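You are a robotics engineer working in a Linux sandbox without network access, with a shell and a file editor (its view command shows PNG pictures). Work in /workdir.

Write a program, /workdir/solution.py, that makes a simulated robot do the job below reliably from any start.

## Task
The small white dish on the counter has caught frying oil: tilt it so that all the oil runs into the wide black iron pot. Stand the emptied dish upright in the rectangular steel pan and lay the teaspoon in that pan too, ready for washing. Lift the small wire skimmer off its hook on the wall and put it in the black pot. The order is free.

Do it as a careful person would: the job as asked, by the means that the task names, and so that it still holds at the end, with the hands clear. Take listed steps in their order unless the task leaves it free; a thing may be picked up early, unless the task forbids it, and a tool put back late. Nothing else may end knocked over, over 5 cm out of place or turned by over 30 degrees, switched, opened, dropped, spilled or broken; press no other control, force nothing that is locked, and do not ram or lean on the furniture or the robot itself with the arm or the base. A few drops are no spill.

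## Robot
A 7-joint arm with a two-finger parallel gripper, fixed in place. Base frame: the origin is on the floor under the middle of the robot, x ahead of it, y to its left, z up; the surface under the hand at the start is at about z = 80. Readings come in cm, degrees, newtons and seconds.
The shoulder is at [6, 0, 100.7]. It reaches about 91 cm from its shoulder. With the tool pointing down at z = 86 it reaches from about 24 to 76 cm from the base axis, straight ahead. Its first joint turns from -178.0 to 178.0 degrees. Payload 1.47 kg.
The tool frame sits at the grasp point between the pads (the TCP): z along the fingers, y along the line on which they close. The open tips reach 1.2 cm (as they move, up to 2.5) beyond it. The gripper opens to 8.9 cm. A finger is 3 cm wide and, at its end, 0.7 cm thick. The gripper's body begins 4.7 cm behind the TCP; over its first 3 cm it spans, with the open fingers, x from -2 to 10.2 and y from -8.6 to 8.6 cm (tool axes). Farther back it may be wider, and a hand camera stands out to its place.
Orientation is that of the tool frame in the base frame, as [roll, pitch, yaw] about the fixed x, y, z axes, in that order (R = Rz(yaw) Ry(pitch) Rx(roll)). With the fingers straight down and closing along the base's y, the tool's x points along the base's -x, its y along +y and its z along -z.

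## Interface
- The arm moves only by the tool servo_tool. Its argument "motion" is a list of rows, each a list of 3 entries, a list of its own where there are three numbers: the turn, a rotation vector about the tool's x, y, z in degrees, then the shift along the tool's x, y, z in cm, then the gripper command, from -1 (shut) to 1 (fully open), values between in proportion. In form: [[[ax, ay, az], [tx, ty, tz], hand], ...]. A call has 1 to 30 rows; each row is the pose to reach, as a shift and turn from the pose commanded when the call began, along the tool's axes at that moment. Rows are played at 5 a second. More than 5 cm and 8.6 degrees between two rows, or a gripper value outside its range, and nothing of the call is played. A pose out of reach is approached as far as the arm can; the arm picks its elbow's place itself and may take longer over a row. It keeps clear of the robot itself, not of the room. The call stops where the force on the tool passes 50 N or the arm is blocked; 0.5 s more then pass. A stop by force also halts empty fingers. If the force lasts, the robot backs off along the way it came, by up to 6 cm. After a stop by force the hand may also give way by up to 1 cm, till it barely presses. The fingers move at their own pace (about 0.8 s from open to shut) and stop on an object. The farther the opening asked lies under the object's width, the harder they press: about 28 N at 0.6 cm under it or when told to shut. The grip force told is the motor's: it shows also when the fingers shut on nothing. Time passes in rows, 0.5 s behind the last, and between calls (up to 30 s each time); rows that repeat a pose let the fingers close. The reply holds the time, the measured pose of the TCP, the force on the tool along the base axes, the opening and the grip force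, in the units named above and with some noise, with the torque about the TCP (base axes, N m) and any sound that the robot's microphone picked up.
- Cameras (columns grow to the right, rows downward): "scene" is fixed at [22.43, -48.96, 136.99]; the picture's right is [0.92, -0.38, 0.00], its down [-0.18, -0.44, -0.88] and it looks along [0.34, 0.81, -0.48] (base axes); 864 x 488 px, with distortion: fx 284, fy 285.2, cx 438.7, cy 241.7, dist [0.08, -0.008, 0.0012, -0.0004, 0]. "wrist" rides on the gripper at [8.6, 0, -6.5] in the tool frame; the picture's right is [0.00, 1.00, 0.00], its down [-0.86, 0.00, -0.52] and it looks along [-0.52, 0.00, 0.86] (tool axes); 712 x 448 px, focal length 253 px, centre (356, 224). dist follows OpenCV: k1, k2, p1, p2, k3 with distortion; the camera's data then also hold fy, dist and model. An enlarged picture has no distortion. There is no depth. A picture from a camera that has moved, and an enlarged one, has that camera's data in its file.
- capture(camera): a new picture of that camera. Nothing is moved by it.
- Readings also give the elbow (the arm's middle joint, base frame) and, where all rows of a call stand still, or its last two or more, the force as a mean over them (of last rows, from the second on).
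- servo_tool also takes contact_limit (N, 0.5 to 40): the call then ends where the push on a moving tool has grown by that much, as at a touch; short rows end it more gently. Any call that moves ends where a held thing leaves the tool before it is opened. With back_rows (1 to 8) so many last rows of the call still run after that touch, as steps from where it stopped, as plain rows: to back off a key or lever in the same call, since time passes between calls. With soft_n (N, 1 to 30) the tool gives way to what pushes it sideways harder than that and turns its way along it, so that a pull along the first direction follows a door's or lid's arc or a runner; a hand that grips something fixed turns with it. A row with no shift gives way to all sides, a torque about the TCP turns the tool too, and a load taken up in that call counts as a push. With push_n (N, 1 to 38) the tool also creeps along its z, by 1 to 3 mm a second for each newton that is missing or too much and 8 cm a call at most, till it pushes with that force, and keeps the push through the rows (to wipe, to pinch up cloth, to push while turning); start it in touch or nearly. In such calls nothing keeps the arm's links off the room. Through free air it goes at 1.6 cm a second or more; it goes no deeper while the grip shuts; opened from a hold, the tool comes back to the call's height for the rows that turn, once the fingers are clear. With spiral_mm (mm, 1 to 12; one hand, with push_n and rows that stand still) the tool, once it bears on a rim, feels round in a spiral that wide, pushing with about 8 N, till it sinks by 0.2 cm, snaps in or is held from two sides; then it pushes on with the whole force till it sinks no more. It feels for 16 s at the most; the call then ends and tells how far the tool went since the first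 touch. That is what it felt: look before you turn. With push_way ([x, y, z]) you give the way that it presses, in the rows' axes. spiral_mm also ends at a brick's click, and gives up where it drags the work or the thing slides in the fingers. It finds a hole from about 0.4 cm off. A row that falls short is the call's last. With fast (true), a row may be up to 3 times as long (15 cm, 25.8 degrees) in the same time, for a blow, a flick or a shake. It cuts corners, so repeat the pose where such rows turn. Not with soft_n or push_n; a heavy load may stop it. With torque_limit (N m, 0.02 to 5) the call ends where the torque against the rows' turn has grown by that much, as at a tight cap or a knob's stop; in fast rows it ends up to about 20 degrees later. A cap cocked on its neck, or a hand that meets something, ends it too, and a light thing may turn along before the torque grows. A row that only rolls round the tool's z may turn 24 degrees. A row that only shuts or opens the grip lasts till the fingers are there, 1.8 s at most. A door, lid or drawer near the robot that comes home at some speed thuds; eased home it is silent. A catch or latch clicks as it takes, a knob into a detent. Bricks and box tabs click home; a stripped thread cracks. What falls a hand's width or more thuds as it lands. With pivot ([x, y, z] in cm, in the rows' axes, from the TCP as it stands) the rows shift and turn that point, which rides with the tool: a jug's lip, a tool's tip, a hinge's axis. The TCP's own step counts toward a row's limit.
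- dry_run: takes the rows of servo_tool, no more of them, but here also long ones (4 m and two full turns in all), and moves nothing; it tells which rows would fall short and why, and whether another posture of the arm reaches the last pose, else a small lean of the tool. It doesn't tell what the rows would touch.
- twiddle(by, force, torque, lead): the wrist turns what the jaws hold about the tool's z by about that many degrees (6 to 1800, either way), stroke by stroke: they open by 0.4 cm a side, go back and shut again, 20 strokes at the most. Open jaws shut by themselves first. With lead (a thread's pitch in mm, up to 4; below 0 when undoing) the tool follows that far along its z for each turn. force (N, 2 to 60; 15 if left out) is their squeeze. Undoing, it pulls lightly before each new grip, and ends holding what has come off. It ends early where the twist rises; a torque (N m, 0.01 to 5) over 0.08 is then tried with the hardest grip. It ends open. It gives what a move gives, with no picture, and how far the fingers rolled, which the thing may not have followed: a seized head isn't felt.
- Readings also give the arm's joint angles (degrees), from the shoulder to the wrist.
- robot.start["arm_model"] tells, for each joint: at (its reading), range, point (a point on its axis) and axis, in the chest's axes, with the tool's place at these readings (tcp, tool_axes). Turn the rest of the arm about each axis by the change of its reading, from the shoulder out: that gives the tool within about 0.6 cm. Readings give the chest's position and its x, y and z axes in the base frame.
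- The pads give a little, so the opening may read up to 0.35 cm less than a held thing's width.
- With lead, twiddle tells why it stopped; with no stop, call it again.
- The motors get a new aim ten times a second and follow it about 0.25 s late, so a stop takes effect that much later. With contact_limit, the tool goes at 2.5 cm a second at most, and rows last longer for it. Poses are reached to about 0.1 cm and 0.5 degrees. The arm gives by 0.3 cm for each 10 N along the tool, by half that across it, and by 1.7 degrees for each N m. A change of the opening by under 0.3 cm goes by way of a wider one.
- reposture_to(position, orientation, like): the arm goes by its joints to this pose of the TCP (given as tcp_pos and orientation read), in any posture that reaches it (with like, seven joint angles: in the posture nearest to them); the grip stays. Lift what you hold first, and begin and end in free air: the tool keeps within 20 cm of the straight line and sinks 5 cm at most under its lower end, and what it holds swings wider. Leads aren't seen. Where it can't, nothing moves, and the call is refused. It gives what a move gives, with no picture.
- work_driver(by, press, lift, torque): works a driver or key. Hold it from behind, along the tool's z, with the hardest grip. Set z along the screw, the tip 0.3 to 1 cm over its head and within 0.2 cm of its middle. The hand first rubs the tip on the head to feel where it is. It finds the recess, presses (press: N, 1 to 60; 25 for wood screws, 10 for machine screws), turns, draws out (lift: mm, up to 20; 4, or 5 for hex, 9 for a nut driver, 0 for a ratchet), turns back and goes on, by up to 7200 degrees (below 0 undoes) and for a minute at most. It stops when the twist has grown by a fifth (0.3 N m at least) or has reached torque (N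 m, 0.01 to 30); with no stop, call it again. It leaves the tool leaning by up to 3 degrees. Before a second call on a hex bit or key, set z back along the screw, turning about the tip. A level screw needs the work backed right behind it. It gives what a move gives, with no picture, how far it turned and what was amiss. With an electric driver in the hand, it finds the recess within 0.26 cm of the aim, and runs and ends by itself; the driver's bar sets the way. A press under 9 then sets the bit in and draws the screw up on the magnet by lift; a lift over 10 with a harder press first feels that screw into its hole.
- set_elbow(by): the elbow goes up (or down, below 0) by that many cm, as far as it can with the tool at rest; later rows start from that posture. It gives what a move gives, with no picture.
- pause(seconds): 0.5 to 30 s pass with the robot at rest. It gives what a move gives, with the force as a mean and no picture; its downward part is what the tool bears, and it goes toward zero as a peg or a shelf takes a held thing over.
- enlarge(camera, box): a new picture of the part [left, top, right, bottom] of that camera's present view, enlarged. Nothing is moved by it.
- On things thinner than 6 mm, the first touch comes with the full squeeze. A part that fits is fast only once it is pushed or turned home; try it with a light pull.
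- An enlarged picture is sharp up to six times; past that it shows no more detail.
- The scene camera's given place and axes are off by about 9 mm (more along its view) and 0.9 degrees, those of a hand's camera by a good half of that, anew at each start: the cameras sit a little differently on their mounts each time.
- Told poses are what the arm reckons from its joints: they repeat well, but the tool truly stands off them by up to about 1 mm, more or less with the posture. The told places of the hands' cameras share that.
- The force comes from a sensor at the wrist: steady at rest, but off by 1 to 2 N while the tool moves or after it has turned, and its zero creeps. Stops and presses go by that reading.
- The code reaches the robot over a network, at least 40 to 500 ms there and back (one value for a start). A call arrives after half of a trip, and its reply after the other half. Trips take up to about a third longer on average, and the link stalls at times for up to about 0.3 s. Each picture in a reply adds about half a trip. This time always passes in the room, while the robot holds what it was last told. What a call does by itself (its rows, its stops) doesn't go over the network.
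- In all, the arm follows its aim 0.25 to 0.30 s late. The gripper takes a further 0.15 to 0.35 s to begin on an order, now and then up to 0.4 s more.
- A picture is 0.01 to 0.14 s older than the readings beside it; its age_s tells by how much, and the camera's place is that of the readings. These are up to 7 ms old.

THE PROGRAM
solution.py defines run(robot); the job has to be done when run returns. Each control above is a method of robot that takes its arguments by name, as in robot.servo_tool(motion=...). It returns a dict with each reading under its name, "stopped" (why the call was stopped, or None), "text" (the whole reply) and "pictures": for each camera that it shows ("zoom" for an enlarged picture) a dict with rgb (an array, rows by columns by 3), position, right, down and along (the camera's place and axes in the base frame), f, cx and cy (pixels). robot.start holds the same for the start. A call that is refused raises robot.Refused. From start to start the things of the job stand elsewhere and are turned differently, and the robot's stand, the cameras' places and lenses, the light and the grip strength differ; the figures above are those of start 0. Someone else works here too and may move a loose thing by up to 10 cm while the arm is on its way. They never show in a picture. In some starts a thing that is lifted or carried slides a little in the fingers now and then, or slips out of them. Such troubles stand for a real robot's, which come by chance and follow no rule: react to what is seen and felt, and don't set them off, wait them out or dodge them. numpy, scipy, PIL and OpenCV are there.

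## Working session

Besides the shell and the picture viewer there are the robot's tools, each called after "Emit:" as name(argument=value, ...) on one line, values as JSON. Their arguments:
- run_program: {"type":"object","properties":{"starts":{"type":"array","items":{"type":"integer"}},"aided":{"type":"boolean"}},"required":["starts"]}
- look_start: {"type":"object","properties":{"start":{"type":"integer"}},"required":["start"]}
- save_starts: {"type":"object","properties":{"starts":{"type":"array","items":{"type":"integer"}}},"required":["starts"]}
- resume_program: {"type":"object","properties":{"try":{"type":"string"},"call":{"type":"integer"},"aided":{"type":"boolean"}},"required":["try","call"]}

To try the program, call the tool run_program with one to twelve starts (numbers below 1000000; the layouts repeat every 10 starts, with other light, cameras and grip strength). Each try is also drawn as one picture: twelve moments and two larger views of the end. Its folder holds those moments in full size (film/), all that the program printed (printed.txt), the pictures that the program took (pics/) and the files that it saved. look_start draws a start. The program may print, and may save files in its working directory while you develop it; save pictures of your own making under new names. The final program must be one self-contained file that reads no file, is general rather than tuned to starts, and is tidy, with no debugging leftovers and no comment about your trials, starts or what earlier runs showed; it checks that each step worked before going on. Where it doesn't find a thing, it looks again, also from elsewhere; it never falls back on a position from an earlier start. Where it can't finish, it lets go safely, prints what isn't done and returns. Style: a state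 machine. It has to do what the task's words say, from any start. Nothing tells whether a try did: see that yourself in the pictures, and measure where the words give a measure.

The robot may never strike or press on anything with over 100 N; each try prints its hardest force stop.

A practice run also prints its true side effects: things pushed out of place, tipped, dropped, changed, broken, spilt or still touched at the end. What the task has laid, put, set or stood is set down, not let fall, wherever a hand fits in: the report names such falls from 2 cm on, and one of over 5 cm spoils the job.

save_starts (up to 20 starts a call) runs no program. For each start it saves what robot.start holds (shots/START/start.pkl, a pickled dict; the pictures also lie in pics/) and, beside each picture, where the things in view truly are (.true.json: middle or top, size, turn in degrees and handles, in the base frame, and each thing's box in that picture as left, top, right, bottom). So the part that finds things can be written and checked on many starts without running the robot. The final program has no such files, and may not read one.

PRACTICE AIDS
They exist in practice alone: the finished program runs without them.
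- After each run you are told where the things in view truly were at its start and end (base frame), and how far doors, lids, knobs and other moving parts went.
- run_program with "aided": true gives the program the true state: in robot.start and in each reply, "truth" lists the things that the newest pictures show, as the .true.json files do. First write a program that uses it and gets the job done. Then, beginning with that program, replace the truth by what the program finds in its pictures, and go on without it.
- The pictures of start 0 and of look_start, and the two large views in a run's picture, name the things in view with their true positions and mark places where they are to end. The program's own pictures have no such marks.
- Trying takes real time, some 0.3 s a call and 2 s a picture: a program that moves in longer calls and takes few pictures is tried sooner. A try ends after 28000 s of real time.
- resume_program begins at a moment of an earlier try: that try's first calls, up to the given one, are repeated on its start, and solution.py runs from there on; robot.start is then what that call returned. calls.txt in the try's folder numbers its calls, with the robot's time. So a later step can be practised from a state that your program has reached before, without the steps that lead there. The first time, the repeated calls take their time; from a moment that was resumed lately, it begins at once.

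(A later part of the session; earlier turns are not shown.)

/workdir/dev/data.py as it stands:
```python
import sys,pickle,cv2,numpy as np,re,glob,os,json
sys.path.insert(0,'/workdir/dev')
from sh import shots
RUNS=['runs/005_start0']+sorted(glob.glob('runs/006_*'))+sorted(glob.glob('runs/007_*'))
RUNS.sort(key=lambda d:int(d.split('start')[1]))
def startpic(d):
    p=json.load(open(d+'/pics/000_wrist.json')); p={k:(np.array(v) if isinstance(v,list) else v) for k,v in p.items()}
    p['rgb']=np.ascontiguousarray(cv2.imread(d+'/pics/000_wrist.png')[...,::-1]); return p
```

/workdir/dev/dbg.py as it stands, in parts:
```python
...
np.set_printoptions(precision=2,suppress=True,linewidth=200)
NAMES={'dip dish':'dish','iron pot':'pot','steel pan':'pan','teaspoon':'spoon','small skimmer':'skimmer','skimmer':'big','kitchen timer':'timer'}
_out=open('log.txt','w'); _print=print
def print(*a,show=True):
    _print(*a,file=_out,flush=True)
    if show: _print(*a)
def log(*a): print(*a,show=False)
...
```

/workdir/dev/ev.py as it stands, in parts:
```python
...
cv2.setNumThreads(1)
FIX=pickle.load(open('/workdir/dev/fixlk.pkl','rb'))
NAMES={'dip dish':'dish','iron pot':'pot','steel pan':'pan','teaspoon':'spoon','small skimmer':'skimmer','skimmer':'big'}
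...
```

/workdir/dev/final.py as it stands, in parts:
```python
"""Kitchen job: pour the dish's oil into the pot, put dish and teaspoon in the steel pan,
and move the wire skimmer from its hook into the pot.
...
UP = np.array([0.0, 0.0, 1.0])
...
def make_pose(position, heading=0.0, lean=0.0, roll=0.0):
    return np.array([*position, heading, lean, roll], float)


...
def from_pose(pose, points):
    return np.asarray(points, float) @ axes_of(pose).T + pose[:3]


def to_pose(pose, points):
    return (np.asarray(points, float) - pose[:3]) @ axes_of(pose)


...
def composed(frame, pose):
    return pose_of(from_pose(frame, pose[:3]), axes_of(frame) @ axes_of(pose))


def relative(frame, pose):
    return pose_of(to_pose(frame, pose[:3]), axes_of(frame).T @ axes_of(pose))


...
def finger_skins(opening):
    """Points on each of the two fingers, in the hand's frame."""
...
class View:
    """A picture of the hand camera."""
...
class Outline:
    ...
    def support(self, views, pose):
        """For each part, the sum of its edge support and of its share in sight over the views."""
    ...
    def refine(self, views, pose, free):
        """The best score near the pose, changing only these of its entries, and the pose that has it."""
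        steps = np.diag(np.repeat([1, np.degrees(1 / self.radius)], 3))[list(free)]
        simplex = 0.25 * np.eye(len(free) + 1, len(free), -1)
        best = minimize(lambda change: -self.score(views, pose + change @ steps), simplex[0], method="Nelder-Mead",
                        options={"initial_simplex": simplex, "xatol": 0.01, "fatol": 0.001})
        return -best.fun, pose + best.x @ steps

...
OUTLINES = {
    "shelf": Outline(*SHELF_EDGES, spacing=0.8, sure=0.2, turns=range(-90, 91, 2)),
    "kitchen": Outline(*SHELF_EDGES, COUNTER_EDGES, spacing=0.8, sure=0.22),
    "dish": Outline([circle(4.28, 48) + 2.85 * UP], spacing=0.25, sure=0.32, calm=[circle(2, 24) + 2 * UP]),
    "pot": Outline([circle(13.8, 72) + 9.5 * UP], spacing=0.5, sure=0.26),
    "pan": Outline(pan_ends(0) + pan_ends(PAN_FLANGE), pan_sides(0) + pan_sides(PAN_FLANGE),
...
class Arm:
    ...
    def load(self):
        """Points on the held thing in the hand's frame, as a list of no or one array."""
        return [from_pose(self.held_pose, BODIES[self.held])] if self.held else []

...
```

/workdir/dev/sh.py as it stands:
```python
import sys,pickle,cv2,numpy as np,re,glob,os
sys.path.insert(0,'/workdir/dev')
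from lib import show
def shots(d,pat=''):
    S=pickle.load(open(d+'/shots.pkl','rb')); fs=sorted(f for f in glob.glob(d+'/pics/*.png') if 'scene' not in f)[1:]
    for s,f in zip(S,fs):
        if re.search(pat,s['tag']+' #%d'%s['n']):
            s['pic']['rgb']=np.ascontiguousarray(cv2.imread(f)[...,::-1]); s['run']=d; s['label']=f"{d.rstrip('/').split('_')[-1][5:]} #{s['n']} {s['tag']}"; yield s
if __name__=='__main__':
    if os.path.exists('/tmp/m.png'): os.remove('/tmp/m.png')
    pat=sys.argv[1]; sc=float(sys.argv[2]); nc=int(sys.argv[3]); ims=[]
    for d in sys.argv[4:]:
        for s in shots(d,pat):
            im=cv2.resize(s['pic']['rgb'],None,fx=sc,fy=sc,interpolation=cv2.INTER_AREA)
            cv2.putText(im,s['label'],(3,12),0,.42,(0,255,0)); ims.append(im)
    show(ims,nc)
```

```bash
cd /workdir && cat > dev/lg.sh <<'EOF'
# usage: lg.sh run from-regex lines
awk "/$2/{f=1} f" runs/$1/log.txt | sed -E 's/ +/ /g; s/\[ /[/g; s/ \]/]/g; s/ 0\. 0\.\]/]/' | head -${3:-60} | cut -c1-190
EOF
bash dev/lg.sh 008_start2 SURVEY 400 | grep -v "follow.* ok" | grep -v "pic #"; echo; bash dev/lg.sh 008_start9 PICK_DISH 16;  bash dev/lg.sh 008_start3 'grip dish' 22
```

```text
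== SURVEY # 0 t 0 cpu 1 [91. -58. -32. 95. -36. 132. -134.]
 mount [0.41 0.34 0.03 -0.39 -0.1 0.03] kitchen [59.2 12.18 80. 0.13]
 survey pot 0.44 ok [60.6 -2.5 80. 0.1] err [0.05 0.04]
 survey pan 0.46 ok [48.9 37.6 80. 167.3] err [-0.02 0.01]
 survey dish 0.27 NO [27.2 7.2 80. 0.1] err [-0.04 -0.07]
 survey spoon 0.30 ok [28.3 21.7 80. 107.4] err [0.08 0.04]
== CHOOSE # 13 t 20.0 cpu 14 [25. -57. -14. 141. -20. 66. 18.]
== PICK_DISH # 13 t 20.0 cpu 14 [25. -57. -14. 141. -20. 66. 18.]
 plan get a view 69 [29.6 0.1 113.5 0.2 15. 0.] z 113.5 cpu 0.1
 plan get a view 66 [27.6 33.7 113.5 2.6 15. 0.] z 113.5 cpu 0.1
 plan get a view 51 [40.4 28.3 106.3 -5.4 40. 0.] z 106.3 cpu 0.1
 plan get a view 57 [51.7 -1.5 113.5 -1.9 15. 0.] z 113.5 cpu 0.1
 look_at dish 0.37 ok [27.2 7.3 80. 0.1] err [0.01 0.02]
 plan take the dish 173 [27.2 7.3 82.7 -101. 30. 0.] z 96.0 cpu 0.2
 grip dish 8.25 [-1.39 -0.01 -2.32 -0. -30. -0.]
 # 34 in hand dish [-0.68 0.04 -1.1] tilt 0 at [27.7 9.8 85.4] w 8.25 t 61.5
== POUR # 34 t 61.5 cpu 18 [-2. -24. 42. 154. -5. 67. 138.]
 plan get a view 19 [56.9 13.7 106.1 -77.7 30. 0.] z 106.1 cpu 0.2
 regauge [-1.39 -0.01 -2.32 -0. -30. -0.] -> [-1.35 -0.01 -2.57 -0. -27.95 -0.] centre [-0.65 -0.01 -1.25]
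 plan pour 119 [60.6 -1.6 97.1 -92.7 -77. 0.] z 98.9 cpu 0.3
 follow spoon 0.16 NO [27.2 23.2 80. 285.7] err [-1.04 1.46]
 follow spoon 0.01 NO [28.1 21.3 80. 111.5] err [-0.06 -0.39]
 regauge [-1.35 -0.01 -2.57 -0. -27.95 -0.] -> [-0.77 -0.01 -2.42 -0. -21.2 -0.] centre [-0.23 -0.01 -1.02]
== PLACE_DISH # 46 t 92.5 cpu 22 [-10. 23. 31. 88. -38. 86. 121.]
 plan get a view 23 [38.5 44.5 108.3 -33.8 21.2 0.] z 108.3 cpu 0.3
 regauge [-0.77 -0.01 -2.42 -0. -21.2 -0.] -> [-1.04 -0.01 -2.62 -0. -21.92 -0.] centre [-0.48 -0.01 -1.23]
 plan set the dish down 137 [43.9 38.8 83.2 120. 21.9 0.] z 96.0 cpu 0.2
 # 56 servo_tool stopped in row 10: the force on the tool [43.92, 38.81, 83.27] 8.25 [-0.1, 0.0, 0.3] []
 plan get a view 55 [44. 30.2 101. 90.7 15. 0.] z 101.0 cpu 0.1
 look_at dish 0.33 ok [43.9 38.7 80.4 0.1] err [-0. -0.08]
== CHOOSE # 61 t 116.8 cpu 25 [-21. -8. 51. 117. 22. 61. -70.]
== PICK_SPOON # 61 t 116.8 cpu 25 [-21. -8. 51. 117. 22. 61. -70.]
 plan get a view 69 [28.1 13.1 100.5 89.3 15. 0.] z 100.5 cpu 0.1
 plan take the spoon 8 [28.1 21.9 82.4 106.4] z 96.0 cpu 0.1
 # 73 servo_tool stopped in row 5: the force on the tool [28.28, 21.91, 82.51] 2.99 [-0.1, -0.1, 0.7] []
 grip spoon 0.68 [-0.32 0.07 -2.71 0.39]
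 # 76 in hand spoon [-0.18 0.06 -2.04] tilt 1 at [28.1 21.7 85.3] w 0.68 t 134.9
== PLACE_SPOON # 76 t 134.9 cpu 26 [-8. -38. 53. 155. 36. 56. -91.]
 plan get a view 56 [50.7 28.4 109.5 101.2 15. 0.] z 109.5 cpu 0.2
 regauge [-0.32 0.07 -2.71 0.39] -> same centre [-0.32 0.07 -2.01]
 plan set the spoon down 81 [52.2 37.1 83.1 124.8] z 96.0 cpu 0.1
 # 86 servo_tool stopped in row 10: the force on the tool [52.26, 37.11, 83.09] 0.68 [-0.2, 0.4, 0.4] []
 plan get a view 35 [51.4 28.2 100.9 83.4 15. 0.] z 104.0 cpu 0.2
 look_at spoon 0.32 ok [52.3 36.9 80.4 124.5] err [-0.02 -0.1]
== CHOOSE # 92 t 157.4 cpu 29 [-19. 6. 48. 107. 9. 59. -59.]
== PICK_SKIMMER # 92 t 157.4 cpu 29 [-19. 6. 48. 107. 9. 59. -59.]
 plan see the wall 2 [55.2 0.1 129.3 0.1 100. 0.] z 129.3 cpu 0.1
 look_at skimmer 0.38 ok [84.3 19.9 130.6 0.1 90. 0.] err [0.24 -0.09]
== UNHOOK_SKIMMER # 97 t 167.5 cpu 30 [0. -23. 0. 146. -0. -43. -0.]
 plan take the skimmer 3 [78.9 19.7 133.4 14.3 90. 0.] z 131.6 cpu 0.2
 grip skimmer 0.77 [-1. -0. -1. -0. 0. -14.13]
 # 106 in hand skimmer [-1.14 0.03 -0.95] tilt 0 at [84.3 20. 132.3] w 0.77 t 185.4
== PLACE_SKIMMER # 108 t 190.3 cpu 30 [21. -2. -6. 89. -0. 48. 1.]
 plan get a view 53 [51.4 -4.5 109.5 12.3 15. 0.] z 109.5 cpu 0.1
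 regauge [-1. -0. -1. -0. 0. -14.13] -> [-0.75 -0. -0.85 -0. -12.5 -14.13] centre [-0.69 0.07 -0.57]
 plan set the skimmer down 24 [61.2 -2.8 85.5 -3.2 17.1 14.7] z 96.0 cpu 0.1
 # 116 servo_tool stopped in row 10: the force on the tool [61.26, -2.83, 87.71] 0.77 [0.8, -0.4, -0.2] []
PLACE_SKIMMER: the skimmer met something before it was down
== RECOVER # 116 t 201.5 cpu 33 [15. 15. -22. 120. 38. 36. -34.]
== PLACE_SKIMMER # 117 t 203.5 cpu 33 [15. 10. -24. 119. 32. 40. -29.]
 plan get a view 54 [51.1 -2.1 109.5 -2.7 15. 0.] z 109.5 cpu 0.1
 regauge [-0.75 -0. -0.85 -0. -12.5 -14.13] -> [-0.58 -0. -0.17 -0. -4.31 -14.13] centre [-0.56 0.07 0.12]
 plan set the skimmer down 24 [61.4 -2.5 84.8 -1.1 9.2 14.3] z 96.0 cpu 0.1
 follow spoon 0.20 NO [42.4 24.6 80. 23.2] err [-9.92 -12.38]
 follow spoon 0.00 NO [52.3 36.8 80.4 125.3] err [0.04 -0.19]
 # 125 servo_tool stopped in row 10: the force on the tool [61.4, -2.6, 87.04] 0.77 [0.1, 0.0, -0.4] []
PLACE_SKIMMER: the skimmer met something before it was down
== RECOVER # 125 t 214.2 cpu 35 [12. 19. -21. 113. 32. 46. -29.]
== PLACE_SKIMMER # 126 t 216.2 cpu 35 [13. 15. -22. 110. 27. 51. -24.]
 plan get a view 53 [51.1 -2. 109.5 -2.6 15. 0.] z 109.5 cpu 0.1
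 regauge [-0.58 -0. -0.17 -0. -4.31 -14.13] -> [-1.03 -0. -0.22 -0. -3.09 -14.13] centre [-1.02 0.07 0.07]
 plan set the skimmer down 24 [61.8 -2.6 84.9 -0.8 8. 14.2] z 96.0 cpu 0.2
 follow spoon 0.20 NO [41.3 24.8 80. 25.] err [-10.98 -12.22]
 follow spoon 0.10 NO [51.9 38.1 80.4 118.2] err [-0.39 1.11]
PLACE_SKIMMER: the spoon has moved
== RECOVER # 135 t 226.7 cpu 39 [11. 21. -20. 111. 30. 47. -28.]
== PLACE_SKIMMER # 136 t 229.7 cpu 39 [11. 16. -21. 108. 26. 53. -24.]
 plan get a view 53 [51.1 -2.1 109.5 -2.6 15. 0.] z 109.5 cpu 0.1
 regauge [-1.03 -0. -0.22 -0. -3.09 -14.13] -> same centre [-1.02 0.07 0.07]
 plan set the skimmer down 24 [61.8 -2.6 84.9 -0.8 8. 14.2] z 96.0 cpu 0.1
 follow spoon 0.21 NO [42.5 24.8 80. 20.8] err [-9.83 -12.19]
 follow spoon 0.09 NO [52.5 37.4 80.4 120.5] err [0.19 0.44]
PLACE_SKIMMER: the spoon has moved
== RECOVER # 145 t 241.2 cpu 43 [13. 21. -22. 111. 31. 48. -29.]
== PLACE_SKIMMER # 146 t 244.2 cpu 43 [14. 17. -24. 108. 27. 54. -24.]
 plan get a view 53 [51.1 -2.1 109.5 -2.7 15. 0.] z 109.5 cpu 0.1
 regauge [-1.03 -0. -0.22 -0. -3.09 -14.13] -> [-1.13 -0. -1.39 -0. 7.99 -14.13] centre [-1.17 0.07 -1.11]
 plan set the skimmer down 24 [62. -2.8 85.8 1.9 -2.7 14.1] z 96.0 cpu 0.1
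 follow dish 0.30 NO [43.4 39.2 80.4 0.1] err [-0.53 0.43]
 follow spoon 0.23 NO [41.3 26.6 80. 16.8] err [-10.98 -10.36]
 follow spoon 0.08 NO [52.6 36.6 80.4 123.4] err [0.28 -0.45]
 follow pan 0.29 NO [49.7 40.8 80. 177.4] err [0.84 3.18]
 follow dish 0.24 NO [43.4 41. 80.4 0.1] err [-0.47 2.19]
 follow spoon 0.06 NO [52.4 37.1 80.4 122.7] err [0.11 0.06]
 # 156 servo_tool stopped in row 12: the force on the tool [61.96, -2.81, 85.28] 0.77 [-0.8, -0.1, -0.3] []
 plan get a view 59 [51.5 -2.1 113.5 -2.6 15. 0.] z 113.5 cpu 0.1
 look_at skimmer 0.40 ok [60.7 -2.8 84.4 0.4 4.2 0.] err [-0.14 -0.23]
== CHOOSE # 162 t 268.2 cpu 50 [19. -17. -18. 110. -6. 71. 4.]
== INSPECT # 162 t 268.2 cpu 50 [19. -17. -18. 110. -6. 71. 4.]
 plan get a view 55 [35. 38.4 100.9 0.6 15. 0.] z 100.9 cpu 0.1
 plan get a view 35 [43.8 35.6 100.9 8.5 15. 0.] z 100.9 cpu 0.1
 plan get a view 60 [51.6 -4.8 113.9 12. 15. 0.] z 113.9 cpu 0.2
== CHOOSE # 172 t 281.7 cpu 52 [16. -16. -20. 109. -1. 72. -17.]
== FINISH # 172 t 281.7 cpu 52 [16. -16. -20. 109. -1. 72. -17.]
The job is done.
END t 285.5 calls 174 cpu 52 wall 470

== PICK_DISH # 13 t 20.7 cpu 15 [25. -57. -14. 141. -20. 67. 18.]
 plan get a view 28 [47.3 26. 100.5 -2.9 15. 0.] z 100.5 cpu 0.1
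 pic # 16 view_from_above [47.3 26. 100.5 -2.9 15. 0.]
 follow pan 0.91 ok [35.9 26.8 80. 4.9] err [0.15 0.08]
 follow dish 1.08 ok [56. 25.5 80. 0.2] err [0.15 0.1]
 follow spoon 0.44 ok [36.6 8.2 80. 60.] err [0.15 0.01]
 plan take the dish 8 [56. 25.5 82.7 177. -28. 0.] z 104.0 cpu 0.4
 pic # 20 check_unmoved [53.6 25.6 86.7 177. -28. 0.]
 follow dish 0.79 ok [56.5 25.5 80. 0.2] err [0.64 0.1]
 pic # 22 check_unmoved [54. 25.6 82.7 177. -28. 0.]
 follow dish 0.01 NO [52.1 24.4 80. 0.2] err [-3.76 -0.98]
PICK_DISH: the dish is not where it was
== RECOVER # 22 t 51.1 cpu 17 [33. 17. -5. 128. -51. 17. -102.]
== CHOOSE # 25 t 60.2 cpu 17 [27. -23. 1. 97. 0. 106. -0.]
== PICK_DISH # 25 t 60.2 cpu 17 [27. -23. 1. 97. 0. 106. -0.]
 plan get a view 27 [45.7 20. 98.7 26.8 25. 0.] z 98.7 cpu 0.1
 grip dish 8.43 [-1.33 -0. -2.35 0. -30. -0.]
 # 25 in hand dish [-0.42 0.01 -1.1] tilt 0 at [44.7 6.1 85.5] w 8.4 t 49.9
== POUR # 25 t 49.9 cpu 17 [-2. -16. 12. 160. -49. 17. 79.]
 plan get a view 19 [44.3 -8.6 106.1 -12.7 30. 0.] z 106.1 cpu 0.1
 # 27 servo_tool stopped in row 9: the held thing left th [44.56, 5.12, 96.56] 0.87 [-0.3, -1.0, 1.6] []
 # 27 SLID dish [-7.77 2.98 -12.91] tilt 0 at [45.7 7.9 81.5] w 0.87 t 52.3
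POUR: the dish has slipped out of the fingers
== RECOVER # 27 t 52.3 cpu 17 [12. -32. 2. 156. -31. 34. 58.]
== CHOOSE # 30 t 58.2 cpu 17 [7. -23. 0. 97. 0. 105. 0.]
== PICK_DISH # 30 t 58.2 cpu 17 [7. -23. 0. 97. 0. 105. 0.]
 plan get a view 56 [36. 4. 100.5 7.6 15. 0.] z 100.5 cpu 0.1
 pic # 33 view_from_above [36. 4. 100.5 7.6 15. 0.]
 follow pan 0.74 ok [37.5 24.7 80. -1.2] err [-0.14 0.08]
 follow spoon 0.55 ok [28.3 -3.8 80. 21.] err [-0.12 0.1]
 look_at dish 0.65 ok [45.6 8.1 80. 0.1] err [-0.11 0.15]
 plan take the dish 120 [45.6 8.1 82.7 -78.5 30. 0.] z 96.0 cpu 0.3
 pic # 36 check_unmoved [45.1 10.5 86.7 -78.5 30. 0.]
 follow dish 0.93 ok [45.6 8. 80. 0.1] err [-0.12 0.08]
 follow spoon 0.62 ok [28.3 -3.8 80. 20.7] err [-0.12 0.09]
 pic # 38 check_unmoved [45.1 10.4 82.7 -78.5 30. 0.]
 follow dish 0.85 ok [45.6 8. 80. 0.1] err [-0.09 0.08]
 pic # 40 check_unmoved [45.6 8. 82.7 -78.5 30. 0.]
```

```bash
cd /workdir && grep -h -A12 "plan set the skimmer" runs/008_start[039]/log.txt | grep -E "plan set|stopped" | cut -c1-150; grep -h -E "MOVED|SLID" runs/008*/log.txt | cut -c1-170; cat > /tmp/f.py <<'EOF'
import sys; sys.path.insert(0,'/workdir/dev')
from data import *
from final import *
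from lib import show
np.set_printoptions(precision=2,suppress=True,linewidth=200)
FIX=pickle.load(open('/workdir/dev/fixlk.pkl','rb'))
TN={'dish':'dip dish','spoon':'teaspoon','skimmer':'small skimmer'}
def job(a):
    d,name,pat=a; out=[]; hp=None
    for s in shots(d,pat):
        if (name=='dish')!=(7.5<s['opening']<8.6) or s['opening']>8.6: continue
        pose=np.r_[s['pose'],0]; t=[t for t in s['truth'] if t['name']==TN[name]]
        if not t: continue
        t=t[0]; c=to_pose(pose,t['centre']); up={'dish':1.5,'spoon':.7,'skimmer':.3}[name]
        if hp is None:
            hp=relative(pose,make_pose(np.array(t['centre'])-up*UP,pose[3] if name=='dish' else t['yaw'])) if name!='skimmer' else relative(pose,composed(make_pose(t['centre'],t['yaw']+90,89.99),make_pose(-up*UP))); c0=c
        v=View(s['pic'],FIX[d],[from_pose(pose,f) for f in finger_skins(s['opening'])],.5); O=OUTLINES[name]
        slid=lambda x:composed(make_pose((x[0],0,x[1]),0,15*x[2]),hp)
        def rating(x):
            su,se=O.support([v],composed(pose,slid(x))); return su[:-1].sum()/max(se[:-1].sum(),.3)-.02*np.linalg.norm(x)
        G=itertools.product(np.arange(-1.5,1.6,.25),np.arange(-1.5,.6,.25),np.arange(-1,1.1,.5)) if name=='dish' else itertools.product(np.arange(-2,2.1,.1),[0,-.25,-.5],[0])
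        G=sorted(G,key=rating)[::-1]; x=np.array(G[0])
        if name=='dish': x=min([minimize(lambda x:-rating(x),x,method='Nelder-Mead',options={"initial_simplex": x + 0.15 * np.eye(4, 3, -1), "xatol": 0.01, "fatol": 0.001}) for x in G[:5]],key=lambda r:r.fun).x
        out.append('%s t%d > %s t%.0f (%.2f %.2f)'%((c-c0)[::2].round(1),t['tilt'],(from_pose(slid(x),up*UP)-c0)[::2].round(1),15*x[2],rating(np.zeros(3)),rating(x)))
    return d[14:]+' '+re.sub(' +',' ',' | '.join(out[1:]))
from multiprocessing import Pool
cv2.setNumThreads(1)
for name,pat in (('dish','dish held|poured|look pan'),('spoon','spoon held|look pan|spoon over')):
    with Pool(2) as P: print(name,'\n'.join(P.map(job,[(d,name,pat) for d in RUNS[1:]])))
EOF
python3 /tmp/f.py; python3 - <<'EOF'
import pickle
for s in pickle.load(open('/workdir/runs/008_start2/shots.pkl','rb')):
    if s['held']=='dish' and 'regauge' in s['tag']: print(s['n'],[t['tilt'] for t in s['truth'] if t['name']=='dip dish'])
EOF
```

```text
  plan set the skimmer down 24 [53.8  1.1 85.5 -0.   5.  17.9] z 96.0 cpu 0.1
  plan set the skimmer down 24 [53.8  0.8 86.2 -2.7 13.1 18.3] z 96.0 cpu 0.1
  # 117 servo_tool stopped in row 7: the force on the tool  [53.79, 0.81, 86.76] 0.77 [-0.2, 0.0, -0.9] []
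  plan set the skimmer down 24 [ 62.1 -12.9  86.  -15.2   6.7   7.2] z 96.0 cpu 0.2
  # 132 servo_tool stopped in row 11: the force on the tool [62.07, -12.97, 85.65] 0.75 [0.9, -0.3, -0.2] []
  plan set the skimmer down 24 [ 61.7  -7.9  85.6 -15.    5.   10.8] z 96.0 cpu 0.1
  # 137 servo_tool stopped in row 9: the force on the tool  [61.77, -7.93, 85.75] 0.76 [0.6, 0.2, -0.5] []
  # 18 servo_tool MOVED pot [60.5  2.5 84.8] [52.6  1.3 84.8] -4.0 0 tcp [47.15, 22.63, 86.71] 48.7
  # 43 SLID dish [-0.4  -0.11 -1.16] tilt 2 at [46.9 36.9 89. ] w 8.35 t 105.2
  # 77 SLID spoon [ 0.59 -0.09 -1.91] tilt 3 at [38.5 40.6 81.1] w 0.65 t 164.6
  # 118 servo_tool MOVED skimmer [52.8  1.  85.9] [53.1  1.1 84.7] -91.0 83 tcp [53.81, 0.81, 86.79] 243.4
  # 27 SLID dish [ -7.77   2.98 -12.91] tilt 0 at [45.7  7.9 81.5] w 0.87 t 52.3
  # 133 servo_tool MOVED skimmer [ 61.  -12.6  85.1] [ 61.  -12.6  84.8] -105.0 83 tcp [62.07, -12.97, 85.65] 237.5
  # 138 servo_tool MOVED skimmer [60.6 -7.5 84.9] [60.7 -7.5 84.6] -105.0 87 tcp [61.77, -7.94, 85.74] 257.9
  # 160 servo_tool MOVED spoon [31.9 26.5 81.1] [31.7 26.7 81.1] 41.0 13 tcp [32.07, 27.07, 83.09] 291.4
  # 171 SLID spoon [-0.59 -0.27 -1.8 ] tilt 86 at [32.  26.5 81.6] w 0.32 t 307.8
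  # 172 servo_tool MOVED spoon [32.  26.5 81.6] [32.3 26.4 81.1] 31.0 13 tcp [31.95, 26.81, 83.49] 309.0
dish 1 [-0.1 0. ] t1 > [-0.1 -0.1] t0 (0.40 0.55) | [-0. -0.] t1 > [-0.6 -0.3] t5 (0.15 0.44)
2 
3 
4 [-0.4 -0.1] t7 > [-0.6 -0.2] t6 (-0.01 0.58) | [-0.4 -0.4] t7 > [-0.8 -0.4] t4 (0.00 0.49)
5 [ 0. -0.1] t0 > [-0. -0.2] t1 (0.48 0.59) | [-0. -0.] t0 > [-0. -0.1] t3 (0.38 0.52)
6 [ 0. -0.] t0 > [-0.3 -0.2] t-8 (0.43 0.54) | [-0. -0.] t0 > [-0.3 -0.2] t-7 (0.39 0.51)
7 [ 0. -0.] t0 > [-0.4 -0.3] t-5 (0.42 0.54) | [0. 0.1] t0 > [-0.3 -0.2] t-1 (0.24 0.48)
8 [-0. -0.1] t0 > [-0.2 0. ] t-1 (0.26 0.54) | [-0.1 -0.1] t3 > [-0. 0.2] t7 (0.13 0.33)
9 
10 [-0.1 -0.1] t0 > [-0.1 0. ] t-0 (0.33 0.50) | [ 0.1 -0.1] t0 > [-0. -0.1] t2 (0.33 0.49)
11 [ 0. -0.] t0 > [ 0. -0.2] t-1 (0.35 0.55) | [-0.1 -0. ] t0 > [-0.5 -0.1] t1 (0.35 0.42)
12 [-0. 0.] t0 > [0.3 0.3] t6 (0.35 0.43) | [-0.1 0. ] t0 > [0.1 0.2] t3 (0.44 0.50)
13 [ 0. -0.1] t0 > [-0.1 0. ] t-1 (0.30 0.49) | [-0.1 -0.2] t2 > [-0.3 -0.2] t4 (0.06 0.35)
14 [-0.1 -0.2] t8 > [ 0.1 -0.2] t8 (0.32 0.58) | [-0.8 -0.5] t12 > [-0.7 -0.6] t11 (0.04 0.51)
15 [-0. 0.] t0 > [-0. 0.] t0 (0.41 0.42) | [-0. 0.] t0 > [0.2 0.2] t8 (0.36 0.39)
16 [ 0.1 -0.1] t0 > [-0. -0.2] t-3 (0.31 0.54) | [ 0.1 -0.1] t0 > [-0.2 -0.3] t-4 (0.26 0.48)
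19 [0.2 0. ] t0 > [-0.2 -0.2] t-0 (0.42 0.46) | [0.1 0. ] t0 > [ 0.1 -0. ] t1 (0.46 0.49)
spoon 1 [-0. 0.] t15 > [-0.1 -0. ] t0 (0.33 0.33) | [-0. -0.] t0 > [-0.1 -0. ] t0 (0.32 0.33)
2 
3 
4 [ 0. -0.1] t35 > [ 0. -0.5] t0 (0.40 0.48) | [ 0.1 -0.1] t2 > [-0.1 -0.3] t0 (0.47 0.50)
5 [0.1 0.1] t15 > [-0.2 -0. ] t0 (0.34 0.35) | [ 0. -0.] t1 > [-0.1 -0. ] t0 (0.30 0.32)
6 [ 0.1 -0.1] t15 > [-0.1 -0.3] t0 (0.31 0.31) | [-0. -0.] t1 > [ 0. -0.] t0 (0.35 0.35)
7 [-0.1 0. ] t15 > [-0.8 -0. ] t0 (0.34 0.37) | [-0.1 -0. ] t1 > [-1.9 -0.5] t0 (0.32 0.35)
8 [0. 0.] t35 > [ 1.4 -0.5] t0 (0.24 0.27) | [ 0. -0.1] t1 > [ 1.6 -0.5] t0 (0.15 0.20)
9 
10 [ 0.1 -0. ] t15 > [ 0.1 -0.3] t0 (0.25 0.27) | [-0. -0.] t1 > [ 0.1 -0. ] t0 (0.30 0.32)
11 [-0. -0.] t15 > [-0.4 -0. ] t0 (0.18 0.20) | [ 0.1 -0.1] t0 > [-0.3 -0. ] t0 (0.23 0.24)
12 [0. 0.1] t15 > [-0.2 -0.5] t0 (0.25 0.26) | [ 0.1 -0. ] t0 > [ 0. -0.] t0 (0.33 0.33)
13 [0. 0.] t35 > [-0.1 -0. ] t0 (0.24 0.27) | [-0.4 -0. ] t6 > [ 0. -0.] t0 (0.33 0.33)
14 [ 0. -0.] t38 > [-0.2 -0.5] t0 (0.23 0.27) | [ 0.2 -0. ] t6 > [ 0. -0.] t0 (0.51 0.51)
15 [0. 0.1] t47 > [ 0. -0.] t0 (0.00 -0.00) | [-0.1 0. ] t52 > [ 0. -0.] t0 (0.00 -0.00)
16 [-0. 0.] t15 > [ 0. -0.] t0 (0.40 0.40) | [-0. -0.] t1 > [ 0. -0.3] t0 (0.29 0.30)
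19 [ 0. -0.1] t15 > [ 0.1 -0.3] t0 (0.30 0.33) | [ 0. -0.1] t1 > [ 0.2 -0. ] t0 (0.32 0.33)
38 [0]
46 [4]
50 [3]
```

```bash
cd /workdir; ls; ls dev runs; wc -l dev/p*.py; cat dev/build.sh; cat dev/p1_head.py
```

```text
dev
pics
runs
shots
solution.py
start0
dev:
base.py
build.sh
cal.py
data.py
dbg.py
ev.py
exp1.py
final.py
fix0.npy
fixlk.pkl
fixsift.pkl
kin.py
lg.sh
lib.py
mont.py
old
p1_head.py
p2_arm.py
p3_see.py
p4_models.py
p5_eyes.py
p6_job.py
scan.py
sh.py
t_det.py

runs:
002_start0
003_start0
004_start0
005_start0
006_start1
006_start2
006_start5
006_start6
006_start9
007_start10
007_start11
007_start12
007_start13
007_start14
007_start15
007_start16
007_start19
007_start3
007_start4
007_start7
007_start8
008_start0
008_start2
008_start3
008_start9
  203 dev/p1_head.py
  291 dev/p2_arm.py
  199 dev/p3_see.py
   64 dev/p4_models.py
  144 dev/p5_eyes.py
  407 dev/p6_job.py
 1308 total
cd /workdir/dev; cat p1_head.py p3_see.py p4_models.py p2_arm.py p5_eyes.py p6_job.py > final.py
if [ "$1" = dbg ]; then cat final.py dbg.py > ../solution.py; else cp final.py ../solution.py; fi
python3 -c "import runpy; runpy.run_path('final.py')" && wc -l final.py
"""Kitchen job: pour the dish's oil into the pot, put dish and teaspoon in the steel pan,
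and move the wire skimmer from its hook into the pot.

Lengths are in cm and angles in degrees, in the base frame unless said otherwise.
A pose is [x, y, z, heading, lean, roll]: the heading is the compass direction of its own x axis,
the lean raises that axis, and the roll turns about it. A thing's own z points up from its foot.
The hand's own x points to its camera's side and its z back along the fingers.
"""
import collections
import contextlib
import dataclasses
import enum
import functools
import itertools

import cv2
import numpy as np
from scipy.optimize import least_squares, minimize
from scipy.spatial.transform import Rotation

COUNTER_Z = 80.0
TRAVEL_HEIGHTS = COUNTER_Z + 16, COUNTER_Z + 24, COUNTER_Z + 32
UP = np.array([0.0, 0.0, 1.0])
SHOULDER = np.array([6.0, 0.0, 100.7])

FULL_OPENING = 8.9
HAND_TO_TOOL = np.array([1.0, -1.0, -1.0])
CAMERA_IN_HAND = np.array([8.6, 0.0, 6.4])
WRIST_IN_HAND = np.array([0.0, 0.0, 24.7])

DISH_RADIUS, DISH_HEIGHT = 4.25, 3.0
POT_RADIUS, POT_HEIGHT = 14.0, 9.6
TIMER_RADIUS, TIMER_HEIGHT = 3.2, 6.3
VESSEL_FLOOR = 0.4
PAN_HALF, PAN_CORNER, PAN_FLANGE, PAN_HEIGHT = np.array([13.25, 8.1]), 3.5, 1.5, 3.9
SHELF_DEPTH, SHELF_LENGTH, SHELF_HEIGHT = 26.2, 58.4, 17.0
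COUNTER_FRONT, COUNTER_END = -36.0, -31.2


class StepFailed(Exception):
    """A step did not work out; the state machine decides what to do next."""


class Slipped(StepFailed):
    """The held thing has left the fingers."""

    def __init__(self, name):
        super().__init__(f"the {name} has slipped out of the fingers")
        self.name = name


# ---------------------------------------------------------------- geometry

def unit(vectors):
    return vectors / (np.linalg.norm(vectors, axis=-1, keepdims=True) + 1e-12)


def direction(angle):
    return np.array([np.cos(np.radians(angle)), np.sin(np.radians(angle)), 0.0])


def bearing(vector):
    return np.degrees(np.arctan2(vector[1], vector[0]))


def wrapped(angle):
    return (angle + 180) % 360 - 180


def azimuth(point):
    return bearing(point[:3] - SHOULDER)


def make_pose(position, heading=0.0, lean=0.0, roll=0.0):
    return np.array([*position, heading, lean, roll], float)


def home_pose(heading):
    return make_pose(SHOULDER + 32 * direction(heading) + 21 * UP, heading)


def is_hanging(pose):
    return pose[4] == 90


def shifted(pose, shift):
    return make_pose(pose[:3] + shift, *pose[3:])


def at_height(pose, z):
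    return shifted(pose, (z - pose[2]) * UP)


def axes_of(pose):
    (ch, cl, cr), (sh, sl, sr) = np.cos(np.radians(pose[3:])), np.sin(np.radians(pose[3:]))
    return np.array([[ch * cl, -sh, -ch * sl], [sh * cl, ch, -sh * sl], [sl, 0, cl]]) @ [[1, 0, 0], [0, cr, -sr], [0, sr, cr]]


def from_pose(pose, points):
    return np.asarray(points, float) @ axes_of(pose).T + pose[:3]


def to_pose(pose, points):
    return (np.asarray(points, float) - pose[:3]) @ axes_of(pose)


def pose_of(position, axes):
    return make_pose(position, bearing(axes[:, 0]), bearing([np.hypot(*axes[:2, 0]), axes[2, 0]]), bearing(axes[2, :0:-1]))


def composed(frame, pose):
    return pose_of(from_pose(frame, pose[:3]), axes_of(frame) @ axes_of(pose))


def relative(frame, pose):
    return pose_of(to_pose(frame, pose[:3]), axes_of(frame).T @ axes_of(pose))


def untwisted(pose):
    """The same pose of the hand, with its heading in the winding that the wrist can take there."""
    return make_pose(pose[:3], azimuth(pose) + wrapped(pose[3] - azimuth(pose)), *pose[4:])


def pose_putting(own_point, target, *angles):
    """The pose with these angles which brings one of its own points to the target."""
    pose = make_pose(target, *angles)
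    return shifted(pose, -axes_of(pose) @ own_point)


def gap(first, second):
    return np.linalg.norm(first[:3] - second[:3])


def steps_between(start, end, shift, turn):
    heading, lean, roll = np.abs(end[3:] - start[3:])
    return max(gap(start, end) / shift, np.hypot(heading + roll, lean) / turn)


def subdivided(route, shift, turn):
    """The poses after the route's first one, in steps of at most that shift and turn."""
    poses = []
    for start, end in itertools.pairwise(route):
        count = int(np.ceil(steps_between(start, end, shift, turn)))
        poses += list(np.linspace(start, end, count + 1)[1:])
    return poses or [route[-1]]


def box_distance(points, low, high):
    """Signed distance of points from a box, in any number of dimensions."""
    outside = np.maximum(np.asarray(low) - points, points - np.asarray(high))
    return np.linalg.norm(np.maximum(outside, 0), axis=-1) + np.minimum(outside.max(axis=-1), 0)


def wall_distance(radial, height, inner_foot, inner_top, outer, top):
    """Signed distance from a vessel's wall, given in its cross-section, with a sloping inner face."""
    slope = np.arctan2(inner_top - inner_foot, top)
    inner = (inner_foot - radial) * np.cos(slope) + height * np.sin(slope)
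    return np.maximum(inner, box_distance(np.stack([radial, height], -1), [inner_foot, -5], [outer, top]))


def segment_distance(points, start, end):
    share = np.clip((points - start) @ (end - start) / np.sum((end - start) ** 2), 0, 1)
    return np.linalg.norm(points - start - share[:, None] * (end - start), axis=1)


def circle(radius, count, sweep=360):
    return np.array([radius * direction(angle) for angle in np.linspace(0, sweep, count + 1)])


def block(near, far, spacing=1.3):
    """Points on the skin of a tapered block between two rectangles (x0, x1, y0, y1, z)."""
    near, far = np.array(near, float), np.array(far, float)
    spans = max(near[1] - near[0], far[1] - far[0]), max(near[3] - near[2], far[3] - far[2]), np.abs(far - near).max()
    grid = np.array(list(itertools.product(*(np.linspace(0, 1, int(span / spacing) + 2) for span in spans))))
    u, v, w = grid[((grid == 0) | (grid == 1)).any(axis=1)].T
    x0, x1, y0, y1, z = (near + w[:, None] * (far - near)).T
    return np.column_stack([x0 + u * (x1 - x0), y0 + v * (y1 - y0), z])


def tip_reach(opening):
    """How far the finger tips stand beyond the TCP."""
    return np.interp(opening, [0, 2.2, 4.4, 6.7, 8.0, 8.9], [2.4, 2.45, 2.3, 1.87, 1.48, 1.15])


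def finger_skins(opening):
    """Points on each of the two fingers, in the hand's frame."""
    pad, tip = opening / 2, -tip_reach(opening)
    finger = np.vstack([block((-1.5, 1.5, pad, pad + 0.7, tip), (-1.5, 1.5, pad, pad + 1.4, tip + 1.2)),
                        block((-1.5, 1.5, pad, pad + 1.4, tip + 2.2), (-1.5, 1.5, pad, pad + 1.4, tip + 4.2)),
                        block((-1.3, 1.3, pad, pad + 2.0, tip + 5.0), (-1, 1, pad, pad + 4.2, tip + 8.2))])
    return [finger, finger * [1, -1, 1]]


def hand_skin(opening):
    """Points on fingers, body and camera of the hand, in its own frame."""
    return np.vstack([*finger_skins(opening),
                      block((-2.2, 2.2, -5.2, 5.2, 5.2), (-3.8, 3.8, -4.6, 4.6, 15.5), 2),
                      block((-3.8, 3.8, -4.2, 4.2, 17), (-3.8, 3.8, -4.2, 4.2, 24), 2.6),
                      block((-6, -3, -1.7, 1.7, 8.3), (-6, -3, -1.7, 1.7, 12.7)),
                      block((9.9, 10.2, -1.3, 1.3, 6.2), (7.3, 11.1, -1.3, 1.3, 8.2)),
                      block((7.3, 11.1, -1.3, 1.3, 8.5), (3, 4.2, -0.7, 0.7, 13.2))])
```

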